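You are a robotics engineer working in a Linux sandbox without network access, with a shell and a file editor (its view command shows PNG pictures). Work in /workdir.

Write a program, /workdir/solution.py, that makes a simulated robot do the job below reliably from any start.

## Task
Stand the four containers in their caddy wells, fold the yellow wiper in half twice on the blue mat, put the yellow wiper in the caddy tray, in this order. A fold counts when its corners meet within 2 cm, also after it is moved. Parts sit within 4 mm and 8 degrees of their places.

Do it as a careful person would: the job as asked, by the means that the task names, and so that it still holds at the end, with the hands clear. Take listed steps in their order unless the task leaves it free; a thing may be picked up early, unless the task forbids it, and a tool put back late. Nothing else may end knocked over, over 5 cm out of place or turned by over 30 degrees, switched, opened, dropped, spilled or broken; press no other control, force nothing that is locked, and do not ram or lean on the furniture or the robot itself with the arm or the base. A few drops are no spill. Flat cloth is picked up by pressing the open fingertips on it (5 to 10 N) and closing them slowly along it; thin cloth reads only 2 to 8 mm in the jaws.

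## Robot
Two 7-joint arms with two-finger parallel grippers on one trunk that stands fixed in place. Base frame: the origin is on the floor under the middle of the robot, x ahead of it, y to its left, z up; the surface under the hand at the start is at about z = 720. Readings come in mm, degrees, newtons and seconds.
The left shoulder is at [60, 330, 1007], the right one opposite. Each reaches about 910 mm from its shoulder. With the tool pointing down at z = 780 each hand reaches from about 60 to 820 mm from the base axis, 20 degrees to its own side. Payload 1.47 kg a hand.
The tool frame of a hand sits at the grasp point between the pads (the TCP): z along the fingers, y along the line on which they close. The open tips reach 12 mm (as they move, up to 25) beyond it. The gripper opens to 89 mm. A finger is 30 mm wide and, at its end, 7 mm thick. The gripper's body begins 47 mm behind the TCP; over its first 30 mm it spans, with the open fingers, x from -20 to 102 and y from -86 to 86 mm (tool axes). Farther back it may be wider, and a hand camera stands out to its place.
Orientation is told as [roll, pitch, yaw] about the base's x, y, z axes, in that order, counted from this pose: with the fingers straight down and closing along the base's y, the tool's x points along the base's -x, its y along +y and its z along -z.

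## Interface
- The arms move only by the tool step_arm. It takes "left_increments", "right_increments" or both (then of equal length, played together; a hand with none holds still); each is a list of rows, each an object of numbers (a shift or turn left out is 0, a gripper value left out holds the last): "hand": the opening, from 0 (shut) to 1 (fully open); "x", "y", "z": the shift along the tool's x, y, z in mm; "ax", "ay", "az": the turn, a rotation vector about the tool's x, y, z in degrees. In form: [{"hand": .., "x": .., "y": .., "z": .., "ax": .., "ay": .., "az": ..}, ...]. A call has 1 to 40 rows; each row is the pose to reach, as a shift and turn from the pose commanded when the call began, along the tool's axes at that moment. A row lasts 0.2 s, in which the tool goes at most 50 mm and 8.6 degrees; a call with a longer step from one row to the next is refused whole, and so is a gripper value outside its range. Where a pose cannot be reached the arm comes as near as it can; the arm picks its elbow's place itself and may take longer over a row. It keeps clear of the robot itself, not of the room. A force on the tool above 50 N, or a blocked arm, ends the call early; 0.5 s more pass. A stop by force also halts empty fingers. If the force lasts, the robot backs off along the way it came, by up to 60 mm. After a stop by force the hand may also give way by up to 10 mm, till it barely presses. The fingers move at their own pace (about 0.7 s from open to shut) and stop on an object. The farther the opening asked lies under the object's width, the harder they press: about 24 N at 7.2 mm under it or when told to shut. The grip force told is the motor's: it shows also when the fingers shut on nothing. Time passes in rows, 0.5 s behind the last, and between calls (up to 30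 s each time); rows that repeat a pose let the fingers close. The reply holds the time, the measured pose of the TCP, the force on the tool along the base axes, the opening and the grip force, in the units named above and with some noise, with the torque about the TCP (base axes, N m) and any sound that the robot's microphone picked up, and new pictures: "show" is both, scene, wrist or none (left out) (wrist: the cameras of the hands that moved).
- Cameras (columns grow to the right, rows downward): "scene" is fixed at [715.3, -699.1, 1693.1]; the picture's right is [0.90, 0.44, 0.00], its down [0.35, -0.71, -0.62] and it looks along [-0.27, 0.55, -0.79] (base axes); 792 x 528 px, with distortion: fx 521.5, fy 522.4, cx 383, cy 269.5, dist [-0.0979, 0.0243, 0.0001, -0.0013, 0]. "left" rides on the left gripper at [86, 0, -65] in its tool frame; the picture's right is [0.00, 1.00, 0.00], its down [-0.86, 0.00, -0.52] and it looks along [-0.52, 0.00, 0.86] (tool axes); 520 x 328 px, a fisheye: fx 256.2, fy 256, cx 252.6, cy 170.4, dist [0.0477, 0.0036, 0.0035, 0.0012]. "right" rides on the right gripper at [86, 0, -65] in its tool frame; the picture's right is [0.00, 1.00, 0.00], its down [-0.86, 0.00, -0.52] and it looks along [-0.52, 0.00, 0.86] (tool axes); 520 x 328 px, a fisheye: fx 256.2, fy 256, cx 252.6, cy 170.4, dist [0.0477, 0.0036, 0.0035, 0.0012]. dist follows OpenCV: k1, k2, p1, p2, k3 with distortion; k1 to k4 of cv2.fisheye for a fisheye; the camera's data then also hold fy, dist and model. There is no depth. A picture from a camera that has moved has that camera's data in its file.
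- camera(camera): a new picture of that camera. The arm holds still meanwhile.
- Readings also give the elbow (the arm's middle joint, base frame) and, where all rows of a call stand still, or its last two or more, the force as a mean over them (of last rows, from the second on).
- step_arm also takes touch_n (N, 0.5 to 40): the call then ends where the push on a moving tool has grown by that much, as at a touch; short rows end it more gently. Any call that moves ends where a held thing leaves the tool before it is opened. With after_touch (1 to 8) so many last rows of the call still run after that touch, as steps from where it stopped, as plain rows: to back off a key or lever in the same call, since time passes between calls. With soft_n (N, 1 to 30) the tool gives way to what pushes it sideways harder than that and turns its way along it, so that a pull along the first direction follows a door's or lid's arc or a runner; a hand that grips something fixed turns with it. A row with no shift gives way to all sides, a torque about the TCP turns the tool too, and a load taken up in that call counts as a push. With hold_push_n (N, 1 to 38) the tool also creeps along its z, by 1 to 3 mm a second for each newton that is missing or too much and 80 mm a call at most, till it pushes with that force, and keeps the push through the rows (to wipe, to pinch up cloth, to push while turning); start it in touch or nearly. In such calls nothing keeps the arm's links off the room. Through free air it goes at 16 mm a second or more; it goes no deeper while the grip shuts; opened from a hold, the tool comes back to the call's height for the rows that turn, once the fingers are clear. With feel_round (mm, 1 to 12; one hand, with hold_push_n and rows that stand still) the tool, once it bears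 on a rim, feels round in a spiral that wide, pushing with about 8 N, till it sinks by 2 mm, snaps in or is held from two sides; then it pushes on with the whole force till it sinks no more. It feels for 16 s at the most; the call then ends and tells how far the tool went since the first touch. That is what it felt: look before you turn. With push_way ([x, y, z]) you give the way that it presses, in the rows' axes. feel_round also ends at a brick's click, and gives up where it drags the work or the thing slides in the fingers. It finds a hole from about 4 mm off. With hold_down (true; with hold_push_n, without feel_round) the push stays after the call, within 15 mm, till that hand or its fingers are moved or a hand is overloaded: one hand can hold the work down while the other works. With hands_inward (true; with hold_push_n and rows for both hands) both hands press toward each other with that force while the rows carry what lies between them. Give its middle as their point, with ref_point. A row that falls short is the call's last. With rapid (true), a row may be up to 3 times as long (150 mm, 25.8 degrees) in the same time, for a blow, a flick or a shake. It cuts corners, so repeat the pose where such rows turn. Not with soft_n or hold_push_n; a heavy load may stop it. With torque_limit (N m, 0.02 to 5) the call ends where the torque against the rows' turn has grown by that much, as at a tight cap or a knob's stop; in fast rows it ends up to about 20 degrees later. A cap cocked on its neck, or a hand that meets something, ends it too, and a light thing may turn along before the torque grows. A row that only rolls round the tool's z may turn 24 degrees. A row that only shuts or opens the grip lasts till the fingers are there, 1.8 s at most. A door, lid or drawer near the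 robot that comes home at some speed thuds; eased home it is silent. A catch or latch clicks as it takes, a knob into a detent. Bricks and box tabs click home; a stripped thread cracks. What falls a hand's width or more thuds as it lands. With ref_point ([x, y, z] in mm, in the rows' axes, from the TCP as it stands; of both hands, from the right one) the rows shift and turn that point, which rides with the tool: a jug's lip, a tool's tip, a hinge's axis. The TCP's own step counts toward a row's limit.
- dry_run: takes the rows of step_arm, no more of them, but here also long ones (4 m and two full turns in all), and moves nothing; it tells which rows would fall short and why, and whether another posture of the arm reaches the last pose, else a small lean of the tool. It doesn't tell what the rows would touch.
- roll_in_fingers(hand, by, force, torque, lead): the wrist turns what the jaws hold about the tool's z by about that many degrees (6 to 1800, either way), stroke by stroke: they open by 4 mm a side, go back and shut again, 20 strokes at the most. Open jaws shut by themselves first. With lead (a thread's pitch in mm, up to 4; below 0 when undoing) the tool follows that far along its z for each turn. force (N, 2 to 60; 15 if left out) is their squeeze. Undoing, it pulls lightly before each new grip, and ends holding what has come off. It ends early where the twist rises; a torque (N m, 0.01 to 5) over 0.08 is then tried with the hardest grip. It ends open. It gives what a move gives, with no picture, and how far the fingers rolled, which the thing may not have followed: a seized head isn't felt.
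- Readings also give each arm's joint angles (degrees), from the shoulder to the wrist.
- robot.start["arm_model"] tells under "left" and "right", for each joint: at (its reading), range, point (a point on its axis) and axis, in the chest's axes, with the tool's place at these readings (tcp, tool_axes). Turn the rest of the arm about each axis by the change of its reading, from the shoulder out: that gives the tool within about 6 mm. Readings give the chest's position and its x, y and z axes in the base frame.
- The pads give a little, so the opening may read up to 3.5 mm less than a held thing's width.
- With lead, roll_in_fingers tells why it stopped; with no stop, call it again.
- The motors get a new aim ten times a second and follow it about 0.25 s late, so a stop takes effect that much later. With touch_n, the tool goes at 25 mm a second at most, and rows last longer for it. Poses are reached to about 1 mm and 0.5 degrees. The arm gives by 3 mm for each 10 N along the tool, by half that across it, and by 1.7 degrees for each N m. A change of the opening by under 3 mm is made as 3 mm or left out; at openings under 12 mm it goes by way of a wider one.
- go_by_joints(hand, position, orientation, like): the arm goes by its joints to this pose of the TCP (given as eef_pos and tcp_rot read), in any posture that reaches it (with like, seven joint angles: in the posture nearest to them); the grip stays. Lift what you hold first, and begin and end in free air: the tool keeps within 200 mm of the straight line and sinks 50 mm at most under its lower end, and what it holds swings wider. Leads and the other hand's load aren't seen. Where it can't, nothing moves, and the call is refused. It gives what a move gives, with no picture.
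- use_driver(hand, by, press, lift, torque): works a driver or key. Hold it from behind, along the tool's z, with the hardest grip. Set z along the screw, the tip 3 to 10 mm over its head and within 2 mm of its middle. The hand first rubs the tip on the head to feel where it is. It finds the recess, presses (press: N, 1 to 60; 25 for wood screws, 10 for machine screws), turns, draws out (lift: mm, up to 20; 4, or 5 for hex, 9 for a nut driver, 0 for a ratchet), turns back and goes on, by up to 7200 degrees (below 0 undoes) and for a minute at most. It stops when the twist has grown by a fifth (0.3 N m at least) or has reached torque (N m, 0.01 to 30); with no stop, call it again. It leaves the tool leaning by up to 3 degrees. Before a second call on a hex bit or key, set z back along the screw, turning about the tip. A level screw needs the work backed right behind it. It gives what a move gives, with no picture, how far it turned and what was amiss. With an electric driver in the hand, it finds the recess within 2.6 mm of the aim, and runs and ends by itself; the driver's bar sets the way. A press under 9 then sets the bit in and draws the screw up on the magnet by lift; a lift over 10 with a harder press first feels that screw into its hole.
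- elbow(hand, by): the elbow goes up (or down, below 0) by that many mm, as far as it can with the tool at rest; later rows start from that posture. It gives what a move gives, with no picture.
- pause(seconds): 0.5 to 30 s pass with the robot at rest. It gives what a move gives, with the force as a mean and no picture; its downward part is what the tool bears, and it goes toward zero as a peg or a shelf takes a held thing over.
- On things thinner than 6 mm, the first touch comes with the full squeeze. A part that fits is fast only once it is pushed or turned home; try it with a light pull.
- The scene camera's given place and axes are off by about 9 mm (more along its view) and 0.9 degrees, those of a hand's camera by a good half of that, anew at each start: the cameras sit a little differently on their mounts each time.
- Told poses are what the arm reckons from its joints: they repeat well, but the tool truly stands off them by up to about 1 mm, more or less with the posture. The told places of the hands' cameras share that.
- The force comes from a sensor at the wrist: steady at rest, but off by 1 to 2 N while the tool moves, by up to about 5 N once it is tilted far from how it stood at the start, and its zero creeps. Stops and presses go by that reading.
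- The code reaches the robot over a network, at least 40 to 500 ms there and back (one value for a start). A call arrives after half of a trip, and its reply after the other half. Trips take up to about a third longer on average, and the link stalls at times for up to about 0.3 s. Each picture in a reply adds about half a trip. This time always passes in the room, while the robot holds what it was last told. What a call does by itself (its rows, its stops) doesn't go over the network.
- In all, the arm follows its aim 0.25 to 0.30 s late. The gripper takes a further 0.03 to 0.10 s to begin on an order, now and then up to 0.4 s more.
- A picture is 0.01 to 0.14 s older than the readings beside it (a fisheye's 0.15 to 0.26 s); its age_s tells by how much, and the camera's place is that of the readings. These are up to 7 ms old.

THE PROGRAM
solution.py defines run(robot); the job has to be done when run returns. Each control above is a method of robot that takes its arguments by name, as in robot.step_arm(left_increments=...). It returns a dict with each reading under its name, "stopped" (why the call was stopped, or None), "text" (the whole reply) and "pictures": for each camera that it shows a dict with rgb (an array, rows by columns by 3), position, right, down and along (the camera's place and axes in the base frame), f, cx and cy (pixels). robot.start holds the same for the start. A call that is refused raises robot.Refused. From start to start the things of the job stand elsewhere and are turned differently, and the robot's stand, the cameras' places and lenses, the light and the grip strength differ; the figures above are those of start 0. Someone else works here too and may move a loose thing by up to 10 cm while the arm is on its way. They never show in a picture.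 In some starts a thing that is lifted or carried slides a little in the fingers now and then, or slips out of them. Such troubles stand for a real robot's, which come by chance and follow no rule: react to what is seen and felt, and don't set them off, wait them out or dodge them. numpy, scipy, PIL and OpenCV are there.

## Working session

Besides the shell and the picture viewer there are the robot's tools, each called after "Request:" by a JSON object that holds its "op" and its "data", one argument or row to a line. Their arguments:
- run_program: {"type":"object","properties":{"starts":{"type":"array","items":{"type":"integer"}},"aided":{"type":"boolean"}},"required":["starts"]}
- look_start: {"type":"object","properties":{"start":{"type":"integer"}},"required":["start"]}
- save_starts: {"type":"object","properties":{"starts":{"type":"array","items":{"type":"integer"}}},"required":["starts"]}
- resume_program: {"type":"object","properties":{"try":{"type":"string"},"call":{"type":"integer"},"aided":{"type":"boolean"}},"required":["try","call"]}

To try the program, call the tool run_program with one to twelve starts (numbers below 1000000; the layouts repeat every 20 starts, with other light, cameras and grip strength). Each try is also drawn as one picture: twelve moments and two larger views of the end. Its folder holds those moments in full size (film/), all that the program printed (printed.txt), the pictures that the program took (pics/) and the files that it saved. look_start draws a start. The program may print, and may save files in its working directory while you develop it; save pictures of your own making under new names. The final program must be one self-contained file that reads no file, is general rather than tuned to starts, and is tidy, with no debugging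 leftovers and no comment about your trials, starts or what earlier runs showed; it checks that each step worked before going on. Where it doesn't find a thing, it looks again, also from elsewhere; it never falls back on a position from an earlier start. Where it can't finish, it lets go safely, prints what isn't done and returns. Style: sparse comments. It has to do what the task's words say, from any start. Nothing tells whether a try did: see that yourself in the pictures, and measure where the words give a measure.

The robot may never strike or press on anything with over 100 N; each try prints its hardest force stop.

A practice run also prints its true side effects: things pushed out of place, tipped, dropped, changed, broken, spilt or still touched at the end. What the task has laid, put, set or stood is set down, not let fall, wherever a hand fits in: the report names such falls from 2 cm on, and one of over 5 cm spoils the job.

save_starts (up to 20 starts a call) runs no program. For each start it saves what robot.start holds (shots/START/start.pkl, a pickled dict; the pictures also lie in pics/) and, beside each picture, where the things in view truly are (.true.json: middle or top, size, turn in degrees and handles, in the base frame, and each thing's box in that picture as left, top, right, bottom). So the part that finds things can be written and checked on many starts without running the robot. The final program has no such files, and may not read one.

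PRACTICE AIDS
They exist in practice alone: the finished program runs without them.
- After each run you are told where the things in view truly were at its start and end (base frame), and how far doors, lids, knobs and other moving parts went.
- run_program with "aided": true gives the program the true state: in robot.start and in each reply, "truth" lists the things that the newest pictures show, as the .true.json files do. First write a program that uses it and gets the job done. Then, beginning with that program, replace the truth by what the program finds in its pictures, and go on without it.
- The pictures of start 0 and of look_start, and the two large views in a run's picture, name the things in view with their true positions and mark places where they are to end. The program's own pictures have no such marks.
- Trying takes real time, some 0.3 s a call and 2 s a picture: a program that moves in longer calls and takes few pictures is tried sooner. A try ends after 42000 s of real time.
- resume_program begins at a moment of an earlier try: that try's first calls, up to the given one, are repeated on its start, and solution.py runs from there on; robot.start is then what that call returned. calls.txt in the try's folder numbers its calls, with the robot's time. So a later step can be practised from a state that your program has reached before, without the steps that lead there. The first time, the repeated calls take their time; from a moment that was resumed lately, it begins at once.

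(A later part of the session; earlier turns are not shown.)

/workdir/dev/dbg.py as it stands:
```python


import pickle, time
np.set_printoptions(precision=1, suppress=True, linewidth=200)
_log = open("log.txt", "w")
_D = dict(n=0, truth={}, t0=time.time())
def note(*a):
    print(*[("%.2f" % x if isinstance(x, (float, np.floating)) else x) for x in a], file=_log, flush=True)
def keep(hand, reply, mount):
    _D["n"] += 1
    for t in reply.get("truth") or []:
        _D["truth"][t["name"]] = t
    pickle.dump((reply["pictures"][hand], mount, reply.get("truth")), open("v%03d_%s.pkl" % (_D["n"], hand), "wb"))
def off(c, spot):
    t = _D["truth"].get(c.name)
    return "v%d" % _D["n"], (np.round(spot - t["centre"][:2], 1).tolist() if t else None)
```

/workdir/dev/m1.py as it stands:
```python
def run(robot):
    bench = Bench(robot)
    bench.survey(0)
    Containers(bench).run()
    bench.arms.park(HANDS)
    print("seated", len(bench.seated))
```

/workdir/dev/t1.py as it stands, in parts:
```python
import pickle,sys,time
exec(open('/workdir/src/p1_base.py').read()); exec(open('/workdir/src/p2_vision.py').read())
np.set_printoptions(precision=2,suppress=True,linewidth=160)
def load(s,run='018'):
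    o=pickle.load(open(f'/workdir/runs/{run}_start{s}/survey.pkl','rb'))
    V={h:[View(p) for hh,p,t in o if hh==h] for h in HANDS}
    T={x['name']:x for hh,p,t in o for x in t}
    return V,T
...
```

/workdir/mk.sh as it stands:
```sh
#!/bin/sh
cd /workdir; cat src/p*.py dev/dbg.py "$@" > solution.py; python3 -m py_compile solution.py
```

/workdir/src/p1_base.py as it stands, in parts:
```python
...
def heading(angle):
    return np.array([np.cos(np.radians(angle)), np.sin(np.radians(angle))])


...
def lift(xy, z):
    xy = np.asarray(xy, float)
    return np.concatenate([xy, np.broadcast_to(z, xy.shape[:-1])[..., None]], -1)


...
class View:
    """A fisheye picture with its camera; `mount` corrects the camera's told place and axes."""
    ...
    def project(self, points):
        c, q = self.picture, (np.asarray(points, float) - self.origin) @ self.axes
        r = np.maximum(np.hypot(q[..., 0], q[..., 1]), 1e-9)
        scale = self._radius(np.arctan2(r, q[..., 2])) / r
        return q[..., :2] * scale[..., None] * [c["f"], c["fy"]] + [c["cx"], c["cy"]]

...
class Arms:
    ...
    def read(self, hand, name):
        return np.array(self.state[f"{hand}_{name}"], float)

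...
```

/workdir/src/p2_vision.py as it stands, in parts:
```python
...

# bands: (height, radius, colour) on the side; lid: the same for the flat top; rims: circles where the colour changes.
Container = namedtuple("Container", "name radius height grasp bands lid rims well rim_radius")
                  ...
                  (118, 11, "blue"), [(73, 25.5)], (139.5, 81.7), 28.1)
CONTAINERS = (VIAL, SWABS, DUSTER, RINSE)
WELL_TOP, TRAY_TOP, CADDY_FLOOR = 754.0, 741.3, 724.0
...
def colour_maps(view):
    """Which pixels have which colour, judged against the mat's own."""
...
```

Request:
{"op": "run_program", "data": {
  "starts": [0,6],
  "aided": true
}}

```text
start 0: the program crashed; ended at 21 s after 12 calls; force stops 0; side effects: none; picture: runs/019_start0/film.png
truly, at the start (base frame, mm): rinse bottle middle [641.0, 405.0, 790.0], turned -30.0 degrees; swab canister middle [596.0, 254.0, 773.0], turned 19.0 degrees; duster can middle [476.0, 356.0, 782.0], turned 165.0 degrees; lens fluid vial middle [564.0, 187.0, 764.0], turned -22.0 degrees; yellow wiper middle [467.0, 45.0, 735.0], its own corners [[489.0, 86.0, 721.0], [565.0, 67.0, 740.0], [402.0, -49.0, 721.0], [407.0, 104.0, 721.0]], 30% lying open; blue mat top [480.0, 20.0, 720.0], turned -90.0 degrees; caddy tray top [420.0, -290.0, 724.0], turned -90.0 degrees; wipe-down caddy middle [456.0, -290.0, 737.0], turned -90.0 degrees; laser line leaflet middle [791.0, 0.0, 853.0], turned 90.0 degrees
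truly, at the end (base frame, mm): rinse bottle middle [641.0, 405.0, 790.0], turned -30.0 degrees; swab canister middle [596.0, 254.0, 773.0], turned 19.0 degrees; duster can middle [476.0, 356.0, 782.0], turned 165.0 degrees; lens fluid vial middle [564.0, 187.0, 764.0], turned -22.0 degrees; yellow wiper middle [467.0, 45.0, 735.0], its own corners [[489.0, 86.0, 721.0], [565.0, 67.0, 740.0], [402.0, -49.0, 721.0], [407.0, 104.0, 721.0]], 30% lying open; blue mat top [480.0, 20.0, 720.0], turned -90.0 degrees; caddy tray top [420.0, -290.0, 724.0], turned -90.0 degrees; wipe-down caddy middle [456.0, -290.0, 737.0], turned -90.0 degrees
Traceback (most recent call last):
  File "solution.py", line 903, in run
    bench.survey(0)
    ~~~~~~~~~~~~^^^
  File "solution.py", line 570, in survey
    self.note_containers(views["left"] + views["right"][:1], CONTAINERS, [self.middle, 250], (215, 450))
    ~~~~~~~~~~~~~~~~~~~~^^^^^^^^^^^^^^^^^^^^^^^^^^^^^^^^^^^^^^^^^^^^^^^^^^^^^^^^^^^^^^^^^^^^^^^^^^^^^^^^
  File "solution.py", line 579, in note_containers
    self.standing[container] = spot
    ~~~~~~~~~~~~~^^^^^^^^^^^
TypeError: unhashable type: 'list'

start 6: the program crashed; ended at 21 s after 12 calls; force stops 0; side effects: none; picture: runs/019_start6/film.png
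truly, at the start (base frame, mm): rinse bottle middle [402.0, 107.0, 790.0], turned -30.0 degrees; swab canister middle [481.0, 242.0, 773.0], turned 169.0 degrees; duster can middle [234.0, 170.0, 782.0], turned 155.0 degrees; lens fluid vial middle [296.0, 182.0, 764.0], turned -133.0 degrees; yellow wiper middle [373.0, -86.0, 734.0], its own corners [[412.0, -49.0, 721.0], [462.0, -110.0, 733.0], [278.0, -150.0, 721.0], [330.0, -8.0, 721.0]], 30% lying open; blue mat top [430.0, -80.0, 720.0], turned -90.0 degrees; caddy tray top [370.0, -390.0, 724.0], turned -90.0 degrees; wipe-down caddy middle [406.0, -390.0, 737.0], turned -90.0 degrees; laser line leaflet middle [741.0, -100.0, 853.0], turned 90.0 degrees
truly, at the end (base frame, mm): rinse bottle middle [402.0, 107.0, 790.0], turned -30.0 degrees; swab canister middle [481.0, 242.0, 773.0], turned 169.0 degrees; duster can middle [234.0, 170.0, 782.0], turned 155.0 degrees; lens fluid vial middle [296.0, 182.0, 764.0], turned -133.0 degrees; yellow wiper middle [373.0, -86.0, 734.0], its own corners [[412.0, -49.0, 721.0], [462.0, -110.0, 733.0], [278.0, -150.0, 721.0], [330.0, -8.0, 721.0]], 30% lying open; blue mat top [430.0, -80.0, 720.0], turned -90.0 degrees; caddy tray top [370.0, -390.0, 724.0], turned -90.0 degrees; wipe-down caddy middle [406.0, -390.0, 737.0], turned -90.0 degrees
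Traceback (most recent call last):
  File "solution.py", line 903, in run
    bench.survey(0)
    ~~~~~~~~~~~~^^^
  File "solution.py", line 570, in survey
    self.note_containers(views["left"] + views["right"][:1], CONTAINERS, [self.middle, 250], (215, 450))
    ~~~~~~~~~~~~~~~~~~~~^^^^^^^^^^^^^^^^^^^^^^^^^^^^^^^^^^^^^^^^^^^^^^^^^^^^^^^^^^^^^^^^^^^^^^^^^^^^^^^^
  File "solution.py", line 579, in note_containers
    self.standing[container] = spot
    ~~~~~~~~~~~~~^^^^^^^^^^^
TypeError: unhashable type: 'list'
```

```bash
cd /workdir; cut -c1-330 runs/019_start0/log.txt | grep -v "  see"
```

```text
survey {'left': array([ 1.4,  1.3, -1.1, -1.1, -0. , -0.2]), 'right': array([ 1.1, -4.9,  1.6, -0.5, -0.1,  0.4])} 480.49 [ 420.8 -290.2    0. ]
```

```bash
cd /workdir; python3 - <<'E'
s=open('src/p2_vision.py').read()
a=s.index("# bands:"); b=s.index("CONTAINERS = ")
s=s[:a]+'''# bands and lid: (height, radius, colour) on the side and on top; well: its place from the tray's middle.
Container = namedtuple("Container", "name radius height grasp bands lid well rim_radius")
VIAL = Container("lens fluid vial", 11.5, 88, 81, ((16, 11.5, "warm"), (42, 11.5, "white"), (79, 11, "orange")),
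                 (88, 11, "orange"), (139.5, 20.0), 13.7)
SWABS = Container("swab canister", 16.5, 106, 86, ((25, 15.7, "white"), (48, 15.7, "white"), (98, 16.5, "green")),
                  (106, 16.3, "green"), (139.5, -95.8), 18.0)
DUSTER = Container("duster can", 20.5, 125, 92, ((20, 20.5, "red"), (52, 20.5, "white"), (93, 20.5, "red")),
                   (125, 17.5, "grey"), (139.5, -35.9), 22.9)
RINSE = Container("rinse bottle", 25.5, 140, 96, ((30, 25.5, "white"), (84, 25.5, "white"), (111, 11.5, "blue")),
                  (118, 11, "blue"), (139.5, 81.7), 28.1)
'''+s[b:]
open('src/p2_vision.py','w').write(s)
E
./mk.sh dev/m1.py
```

```text
(no output)
```

Request:
{"op": "run_program", "data": {
  "starts": [0],
  "aided": true
}}

```text
start 0: the program ran to its end; ended at 583 s after 340 calls; force stops 0; side effects: none; picture: runs/020_start0/film.png
truly, at the start (base frame, mm): rinse bottle middle [641.0, 405.0, 790.0], turned -30.0 degrees; swab canister middle [596.0, 254.0, 773.0], turned 19.0 degrees; duster can middle [476.0, 356.0, 782.0], turned 165.0 degrees; lens fluid vial middle [564.0, 187.0, 764.0], turned -22.0 degrees; yellow wiper middle [467.0, 45.0, 735.0], its own corners [[489.0, 86.0, 721.0], [565.0, 67.0, 740.0], [402.0, -49.0, 721.0], [407.0, 104.0, 721.0]], 30% lying open; blue mat top [480.0, 20.0, 720.0], turned -90.0 degrees; caddy tray top [420.0, -290.0, 724.0], turned -90.0 degrees; wipe-down caddy middle [456.0, -290.0, 737.0], turned -90.0 degrees; laser line leaflet middle [791.0, 0.0, 853.0], turned 90.0 degrees
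truly, at the end (base frame, mm): rinse bottle middle [562.0, -209.0, 794.0], turned -45.0 degrees; swab canister middle [561.0, -388.0, 777.0], turned 169.0 degrees; duster can middle [560.0, -328.0, 786.0], turned 168.0 degrees; lens fluid vial middle [561.0, -272.0, 768.0], turned -33.0 degrees; yellow wiper middle [467.0, 45.0, 735.0], its own corners [[489.0, 86.0, 721.0], [565.0, 67.0, 740.0], [402.0, -49.0, 721.0], [407.0, 104.0, 721.0]], 30% lying open; blue mat top [480.0, 20.0, 720.0], turned -90.0 degrees; caddy tray top [421.0, -291.0, 724.0], turned -90.0 degrees; wipe-down caddy middle [457.0, -291.0, 737.0], turned -90.0 degrees
seated 3
```

```bash
cd /workdir; cut -c1-330 runs/020_start0/log.txt | grep -v "  see"
```

```text
survey {'left': array([ 1.4,  1.6, -1.1, -1.1, -0. , -0.2]), 'right': array([ 0.9, -4.9,  1.6, -0.5, -0.1,  0.4])} 480.44 [ 420.9 -290.3    0. ]
  seated? duster can [-16. -16.] 0.00
  seated? duster can [-18.  -14.4] 0.29
  seated? rinse bottle [-16. -16.] 0.00
  seated? rinse bottle [-18.5   4. ] 0.20
  seated? rinse bottle [-20.   -7.2] 0.20
  seated? rinse bottle [-16. -16.] 0.00
  seated? rinse bottle [-16. -16.] 0.00
  seated? rinse bottle [-16. -16.] 0.00
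STAND lens fluid vial 54.60
  near lens fluid vial [566.3 185.8] 0.89 ('v16', [2.3, -1.2]) yaw 210.00 gap 27.82
  grip left 22.80 23.9 [0.1 0.1 0.2]
  route [[566.0, 185.0, 819.0, 210.0, 0.0], [598.0, 93.0, 819.0, 225.0, 0.0], [630.0, 0.0, 819.0, 240.0, 0.0]]
  set True -0.30 [0.  0.1 0.1]
  near lens fluid vial [629.5  -0.3] 0.95 ('v18', [-0.5, 0.7]) yaw 310.00 gap 27.03
  grip right 22.40 23.3 [ 0.   0.4 -0.2]
  route [[629.0, -0.0, 863.0, 310.0, 0.0], [595.0, -135.0, 863.0, 290.0, 0.0], [560.0, -270.0, 863.0, 270.0, 0.0]]
  caddy [-0.1  0.3  0. ] 0.65
  down stopped in row 15 (right hand): the force on the tool changed by as much as was asked; the commanded pose now lies on the row's line, as far along as the tool got [-0.  -0.  -0.6  0.2  0.2] [-0.2  0.4  0.1]
STAND swab canister 107.30
  near swab canister [597.5 251.9] 1.00 ('v21', [1.5, -2.1]) yaw 180.00 gap 38.13
  grip left 32.30 23.2 [-0.1 -0.1  0.1]
  route [[598.0, 252.0, 824.0, 180.0, 0.0], [622.0, 126.0, 824.0, 105.0, 0.0], [645.0, 0.0, 824.0, 30.0, 0.0]]
  set True -1.20 [-0.1 -0.3  0.4]
  near swab canister [646.    0.9] 1.00 ('v23', [-2.0, 0.9]) yaw 330.00 gap 27.04
  grip right 32.00 24.0 [0.  0.4 0.1]
  route [[646.0, 1.0, 868.0, 330.0, 0.0], [600.0, -313.0, 868.0, 300.0, 0.0], [560.0, -386.0, 868.0, 270.0, 0.0]]
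  caddy [-0.1 -0.1 -0.2] 0.43
  down stopped in row 15 (right hand): the force on the tool changed by as much as was asked; the commanded pose now lies on the row's line, as far along as the tool got [-0.  -0.2 -0.2  0.2 -0.3] [0.  0.4 0.2]
STAND duster can 168.90
  near duster can [478. 354.] 0.80 ('v26', [2.0, -2.0]) yaw 180.00 gap 57.00
  grip left 40.30 19.4 [-0.3 -0.3 -0.1]
  route [[478.0, 354.0, 830.0, 180.0, 0.0], [449.0, 297.0, 830.0, 180.0, 0.0], [420.0, 240.0, 830.0, 180.0, 0.0]]
  set True -0.10 [ 0.1 -0.2  0.3]
  near duster can [419.9 241.8] 0.81 ('v28', [-0.1, 1.8]) yaw 270.00 gap 77.55
  grip right 40.30 19.7 [-0.1  0.5  0.4]
  route [[420.0, 241.0, 874.0, 270.0, 0.0], [510.0, -312.0, 874.0, 270.0, 0.0], [560.0, -326.0, 874.0, 270.0, 0.0]]
TROUBLE a move ended early (stopped in row 4 (right hand): the held thing left the tool; the commanded pose is now the measured one) 209.60 31.7
right_gripper_force: 0.1
right_joint angles: [35.9, 54.1, 40.8, 61.4, -33.1, 75.0, -17.7]
right_elbow: [251.0, -149.0, 1147.1]
right joints allow a turn about the tool's z of: [210.0, -160.0]
chest position: [0.0, -0.1, 1006.9]
chest axes: [[1.0, 0.0, 0.0], [0.0, 1.0, 0.0], [0.0, 0.0, 1.0]]
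stopped in row 4 (right hand): the held thing left the tool; the commanded pose is now the measured one
  seated? duster can [-16. -16.] 0.00
  seated? duster can [-21.2 -15.3] 0.29
STAND duster can 222.30
  near duster can [414.4 243. ] 0.83 ('v32', [0.4, 2.0]) yaw 270.00 gap 80.49
  grip right 40.30 23.3 [-0.1  0.6  0.1]
  route [[414.0, 243.0, 874.0, 270.0, 0.0], [510.0, -312.0, 874.0, 270.0, 0.0], [560.0, -326.0, 874.0, 270.0, 0.0]]
TROUBLE a move ended early (stopped in row 4 (right hand): the held thing left the tool; the commanded pose is now the measured one) 240.10 29.7
right_gripper_force: 0.0
right_joint angles: [36.0, 53.8, 41.1, 62.1, -33.2, 74.9, -17.0]
right_elbow: [250.0, -149.0, 1147.8]
right joints allow a turn about the tool's z of: [210.0, -160.0]
chest position: [0.0, -0.1, 1006.9]
chest axes: [[1.0, 0.0, 0.0], [0.0, 1.0, 0.0], [0.0, 0.0, 1.0]]
stopped in row 4 (right hand): the held thing left the tool; the commanded pose is now the measured one
  seated? duster can [-16. -16.] 0.00
  seated? duster can [-20.7 -16.9] 0.29
STAND duster can 252.60
  near duster can [406.9 240.5] 0.83 ('v36', [-0.1, 1.5]) yaw 270.00 gap 78.91
  grip right 40.30 24.1 [ 0.   0.4 -0.1]
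  route [[407.0, 241.0, 874.0, 270.0, 0.0], [510.0, -313.0, 874.0, 270.0, 0.0], [560.0, -326.0, 874.0, 270.0, 0.0]]
  caddy [ 0. -0. -0.] 0.44
  down stopped in row 15 (right hand): the force on the tool changed by as much as was asked; the commanded pose now lies on the row's line, as far along as the tool got [-0.7  0.2  0.1  0.3 -0.1] [0.1 0.  0.3]
STAND rinse bottle 285.80
  near rinse bottle [642.9 404.7] 1.00 ('v39', [1.9, -0.3]) yaw 320.00 gap 26.60
  grip left 48.80 23.3 [0.5 0.  0.2]
  route [[643.0, 404.0, 834.0, 320.0, 0.0], [532.0, 322.0, 834.0, 310.0, 0.0], [420.0, 240.0, 834.0, 300.0, 0.0]]
  set True -0.10 [ 0.4 -0.2 -2. ]
  near rinse bottle [420.6 245.1] 0.82 ('v41', [0.6, 3.1]) yaw 270.00 gap 79.63
  grip right 49.20 23.3 [0.1 0.  0.3]
  route [[420.0, 246.0, 878.0, 270.0, 0.0], [490.0, 19.0, 878.0, 270.0, 0.0], [560.0, -208.0, 878.0, 270.0, 0.0]]
  caddy [ 0.1 -0.5 -0.2] 0.30
  down stopped in row 15 (right hand): the force on the tool changed by as much as was asked; the commanded pose now lies on the row's line, as far along as the tool got [ 0.1  0.4  1.7  0.5 -0.2] [ 0.2  1.  -1.8]
  caddy [-0.5 -0.6 -0.2] 0.40
  seated? rinse bottle [-17. -16.] 0.07
  seated? lens fluid vial [-16. -16.] 0.00
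  seated? swab canister [-16.5   0.3] 0.07
  seated? duster can [-16.6 -16. ] 0.10
  caddy [-0.5 -0.6 -0.1] 0.38
  seated? lens fluid vial [-12.3 -21.5] 0.14
  seated? rinse bottle [-16. -16.] 0.00
  seated? swab canister [ 0.2 -0.7] 1.00
  seated? duster can [-2.5 -1.9] 0.99
  caddy [-0.2 -0.2  0.1] 0.46
  seated? lens fluid vial [ 0.9 -1.3] 0.99
  seated? rinse bottle [-6.3 -9.4] 0.47
  seated? rinse bottle [-16. -16.] 0.00
  seated? rinse bottle [ 2.4 -7.2] 0.86
STAND rinse bottle 369.00
  near rinse bottle [ 560.7 -207.9] 0.79 ('v49', [0.7, 1.1]) yaw 270.00 gap 42.76
  grip right 49.20 23.2 [0.3 0.4 2.8]
  route [[561.0, -207.0, 878.0, 270.0, 0.0], [561.0, -208.0, 878.0, 270.0, 0.0], [560.0, -208.0, 878.0, 270.0, 0.0]]
  caddy [-0.6  2.6 -0.6] 0.29
  down stopped in row 15 (right hand): the force on the tool changed by as much as was asked; the commanded pose now lies on the row's line, as far along as the tool got [-0.4 -0.3 -2.3  0.3 -0.2] [ 0.1  0.6 -1.8]
  caddy [-0.3 -0.9 -0.2] 0.40
  seated? rinse bottle [-20.  -10.6] 0.07
  seated? lens fluid vial [-16. -16.] 0.00
  seated? swab canister [-21.    0.3] 0.13
  seated? duster can [-17.  -1.] 0.19
  caddy [-0.4 -0.7 -0. ] 0.35
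  seated? lens fluid vial [ -3.1 -20.9] 0.13
  seated? rinse bottle [-16. -16.] 0.00
  seated? swab canister [ 0.3 -0.7] 0.99
  seated? duster can [-1.8 -1.5] 1.00
  caddy [ 0.  -0.3  0.2] 0.46
  seated? lens fluid vial [ 1.2 -1.3] 0.99
  seated? rinse bottle [ -7.1 -10.4] 0.45
  seated? rinse bottle [-16. -16.] 0.00
  seated? rinse bottle [ 2.2 -7.4] 0.86
STAND rinse bottle 417.20
  near rinse bottle [ 560.3 -209.5] 0.79 ('v57', [0.3, 0.5]) yaw 270.00 gap 42.37
TROUBLE the hand met something over the rinse bottle 431.10 0.3, 2.0, 116.9, -0.6, 43.1, -76.4]
right_elbow: [208.0, -298.0, 1264.0]
right joints allow a turn about the tool's z of: [290.0, -140.0]
chest position: [0.0, -0.1, 1006.9]
chest axes: [[1.0, 0.0, 0.0], [0.0, 1.0, 0.0], [0.0, 0.0, 1.0]]
stopped in row 15 (right hand): the force on the tool changed by as much as was asked; the commanded pose now lies on the row's line, as far along as the tool got
  seated? rinse bottle [-16. -16.] 0.00
  seated? rinse bottle [ 1.2 -4.8] 0.89
STAND rinse bottle 443.20
  near rinse bottle [ 560.1 -209.3] 0.76 ('v61', [0.1, 0.7]) yaw 270.00 gap 47.59
  grip right 48.80 22.7 [1.2 0.9 2.4]
  route [[560.0, -209.0, 878.0, 270.0, 0.0], [560.0, -209.0, 878.0, 270.0, 0.0], [560.0, -208.0, 878.0, 270.0, 0.0]]
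  caddy [-0.  -0.1 -0. ] 0.29
  down stopped in row 15 (right hand): the force on the tool changed by as much as was asked; the commanded pose now lies on the row's line, as far along as the tool got [-0.7 -0.4 -2.2 -0.  -0.3] [ 0.   0.6 -2.1]
  caddy [-0.6 -0.8 -0.1] 0.40
  seated? rinse bottle [-17. -16.] 0.07
  seated? lens fluid vial [-16. -16.] 0.00
  seated? swab canister [-17.    0.9] 0.07
  seated? duster can [-16.5 -16. ] 0.10
  caddy [-1. -1. -0.] 0.38
  seated? lens fluid vial [ -3.8 -20.8] 0.13
  seated? rinse bottle [-16. -16.] 0.00
  seated? swab canister [-0.1 -0.9] 0.99
  seated? duster can [-2.9 -2. ] 0.99
  caddy [-0.7 -0.5  0.2] 0.47
  seated? lens fluid vial [ 0.4 -1.4] 0.99
  seated? rinse bottle [9.6 9.4] 0.43
  seated? rinse bottle [-16. -16.] 0.00
  seated? rinse bottle [ 2. -6.] 0.87
STAND rinse bottle 491.20
  near rinse bottle [ 560.4 -209. ] 0.78 ('v69', [0.4, 1.0]) yaw 270.00 gap 42.11
  grip right 48.80 22.8 [-0.4  0.6  4.2]
  route [[561.0, -208.0, 878.0, 270.0, 0.0], [561.0, -208.0, 878.0, 270.0, 0.0], [560.0, -208.0, 878.0, 270.0, 0.0]]
  caddy [ 0.2  1.8 -0.4] 0.24
  down stopped in row 15 (right hand): the force on the tool changed by as much as was asked; the commanded pose now lies on the row's line, as far along as the tool got [-0.4 -0.  -2.   0.4 -0.2] [ 0.2  0.6 -2.1]
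  caddy [-0.2 -0.8 -0.3] 0.40
  seated? rinse bottle [-16.  -5.] 0.07
  seated? lens fluid vial [-16. -16.] 0.00
  seated? swab canister [-21.5  -0.6] 0.13
  seated? duster can [-17.  -13.5] 0.13
  caddy [-0.6 -1.  -0.1] 0.38
  seated? lens fluid vial [-12.8 -21.5] 0.14
  seated? rinse bottle [-16. -16.] 0.00
  seated? swab canister [-0.2 -1.8] 1.00
  seated? duster can [-2.7 -2.1] 0.99
  caddy [-0.3 -0.2  0.1] 0.47
  seated? lens fluid vial [ 0.6 -1.1] 0.99
  seated? rinse bottle [10.9  9.6] 0.43
  seated? rinse bottle [-16. -16.] 0.00
  seated? rinse bottle [ 3.4 -4.3] 0.91
STAND rinse bottle 539.70
  near rinse bottle [ 561.4 -209. ] 0.78 ('v77', [0.4, 1.0]) yaw 270.00 gap 47.08
  grip right 48.80 23.0 [-0.9  0.2  4.8]
  route [[562.0, -209.0, 878.0, 270.0, 0.0], [561.0, -209.0, 878.0, 270.0, 0.0], [560.0, -208.0, 878.0, 270.0, 0.0]]
  caddy [ 0.2  2.2 -0.5] 0.23
  down stopped in row 15 (right hand): the force on the tool changed by as much as was asked; the commanded pose now lies on the row's line, as far along as the tool got [ 0.7 -0.1 -2.2 -0.   0.1] [ 0.3  0.9 -2.1]
  caddy [ 0.1 -0.7 -0.3] 0.40
  seated? rinse bottle [-20.   -8.1] 0.07
  seated? lens fluid vial [-16. -16.] 0.00
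  seated? swab canister [-20.5  -0. ] 0.13
  seated? duster can [-17.  -11.5] 0.19
  caddy [-0.2 -0.4 -0.2] 0.37
  seated? lens fluid vial [ -9.2 -21.2] 0.18
  seated? rinse bottle [-16. -16.] 0.00
  seated? swab canister [ 0.  -0.6] 0.99
  seated? duster can [-2.1 -1.5] 1.00
  caddy [ 0.2 -0.6 -0. ] 0.46
  seated? lens fluid vial [ 1.3 -1.8] 0.99
  seated? rinse bottle [-5.2 -9.8] 0.44
```

```bash
cd /workdir; cat > dev/vm.py <<'E'
import sys,glob,pickle,cv2,numpy as np
run=glob.glob('/workdir/runs/'+sys.argv[1]+'*')[0]
ims=[]
for n in sys.argv[2:]:
    f=glob.glob(run+'/v%03d_*.pkl'%int(n))[0]
    im=cv2.resize(pickle.load(open(f,'rb'))[0]['rgb'][...,::-1],(390,246),interpolation=cv2.INTER_AREA)
    cv2.putText(im,f.split('/')[-1][:-4],(3,14),0,.5,(0,0,255),1); ims.append(im)
c=min(4,len(ims))
while len(ims)%c: ims.append(ims[0]*0)
cv2.imwrite('/workdir/dev/m.png',np.vstack([np.hstack(ims[i:i+c]) for i in range(0,len(ims),c)]))
E
python3 dev/vm.py 020 41 42 43 44 45 47 15 16; grep "  see " runs/020_start0/log.txt | head -14 | cut -c1-120
```

```text
  see lens fluid vial [565.  186.2] 0.93 ('v6', [1.0, -0.8])
  see swab canister [596.1 253.2] 0.96 ('v6', [0.1, -0.8])
  see duster can [476.3 355.1] 0.67 ('v6', [0.3, -0.9])
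  see rinse bottle [639.3 403.9] 0.67 ('v6', [-1.7, -1.1])
  see duster can [475.9 354.2] 0.46 ('v7', [-0.1, -1.8])
  see duster can [476.2 350.9] 0.94 ('v8', [0.2, -5.1])
  see rinse bottle [216.4 645.8] 0.33 ('v9', [-424.6, 240.8])
  see rinse bottle [216.4 444.7] 0.33 ('v10', [-424.6, 39.7])
  see rinse bottle [ 230.1 -632. ] 0.33 ('v11', [-410.9, -1037.0])
  see rinse bottle [216.4 544.2] 0.33 ('v12', [-424.6, 139.2])
  see rinse bottle [216.4 470. ] 0.33 ('v13', [-424.6, 65.0])
  see rinse bottle [640.7 403.1] 0.94 ('v14', [-0.3, -1.9])
  see swab canister [597.2 251.9] 0.87 ('v15', [1.2, -2.1])
  see duster can [480.5 351. ] 0.96 ('v15', [4.5, -5.0])
```

View /workdir/dev/m.png

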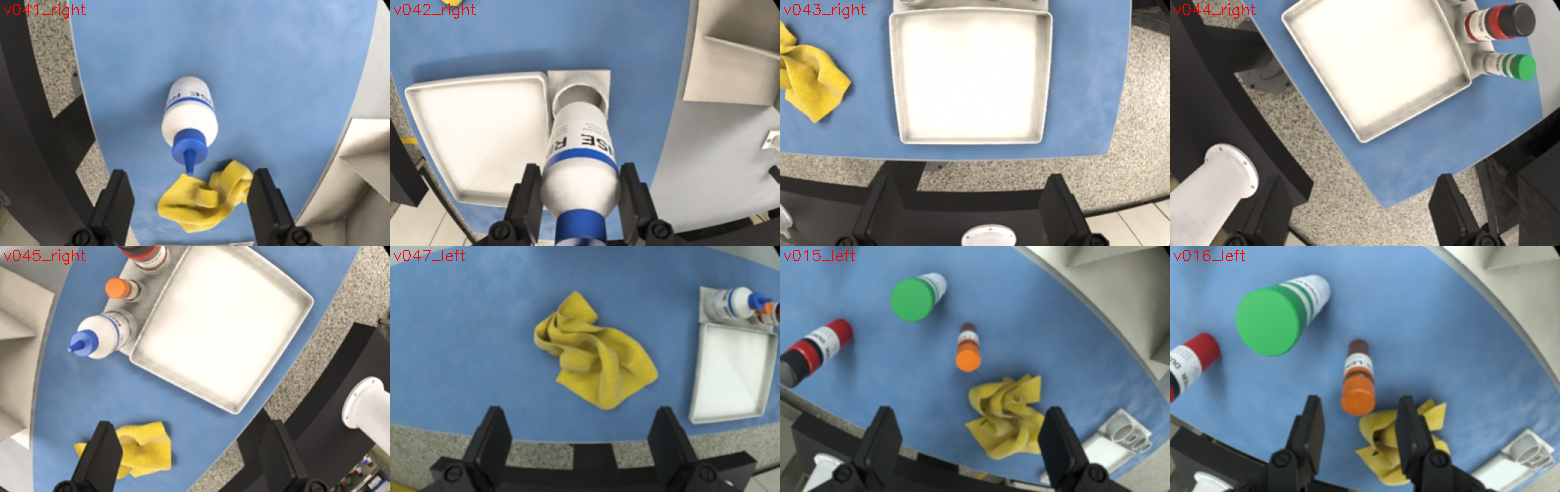

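```bash
cd /workdir; cat > dev/L.py <<'E'
import pickle,sys,time,glob
for f in sorted(glob.glob('/workdir/src/p*.py')): exec(open(f).read())
np.set_printoptions(precision=2,suppress=True,linewidth=170)
def note(*a): pass
def V(run,n):
    f=glob.glob('/workdir/runs/%s*/v%03d_*.pkl'%(run,n))[0]
    p,m,t=pickle.load(open(f,'rb'))
    return View(p,m),{x['name']:x for x in (t or [])}
E
python3 - <<'E'
exec(open('/workdir/dev/L.py').read())
ims=[]
for n in (41,45,39):
    v,T=V('020',n); m=colour_maps(v); c=np.array(T['rinse bottle']['centre'][:2]); z=T['rinse bottle']['foot_top_z'][0]
    u=v.project([*c,z+100]).astype(int)
    im=np.ascontiguousarray(v.rgb[...,::-1].astype(np.uint8)); mm=(np.dstack([m['blue'],m['white'],m['white']*0])*255).astype(np.uint8)
    k=4
    def crop(a): return cv2.resize(cv2.getRectSubPix(a,(110,110),(float(u[0]),float(u[1])-10)),None,fx=k,fy=k,interpolation=cv2.INTER_CUBIC)
    a=crop(im)
    for h,r in ((88,25.5),(105,12),(118,12),(140,1)):
        p=v.project(lift(c+heading(np.arange(0,360,15)).T*r,z+h))
        for q in p: cv2.circle(a,tuple(((q-[u[0],u[1]-10]+54.5)*k+1.5).astype(int)),1,(0,0,255),-1)
    ims.append(np.vstack([a,cv2.resize(crop(mm),None,fx=1,fy=.5)]))
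cv2.imwrite('/workdir/dev/m.png',np.hstack(ims))
E
```

```text
(no output)
```

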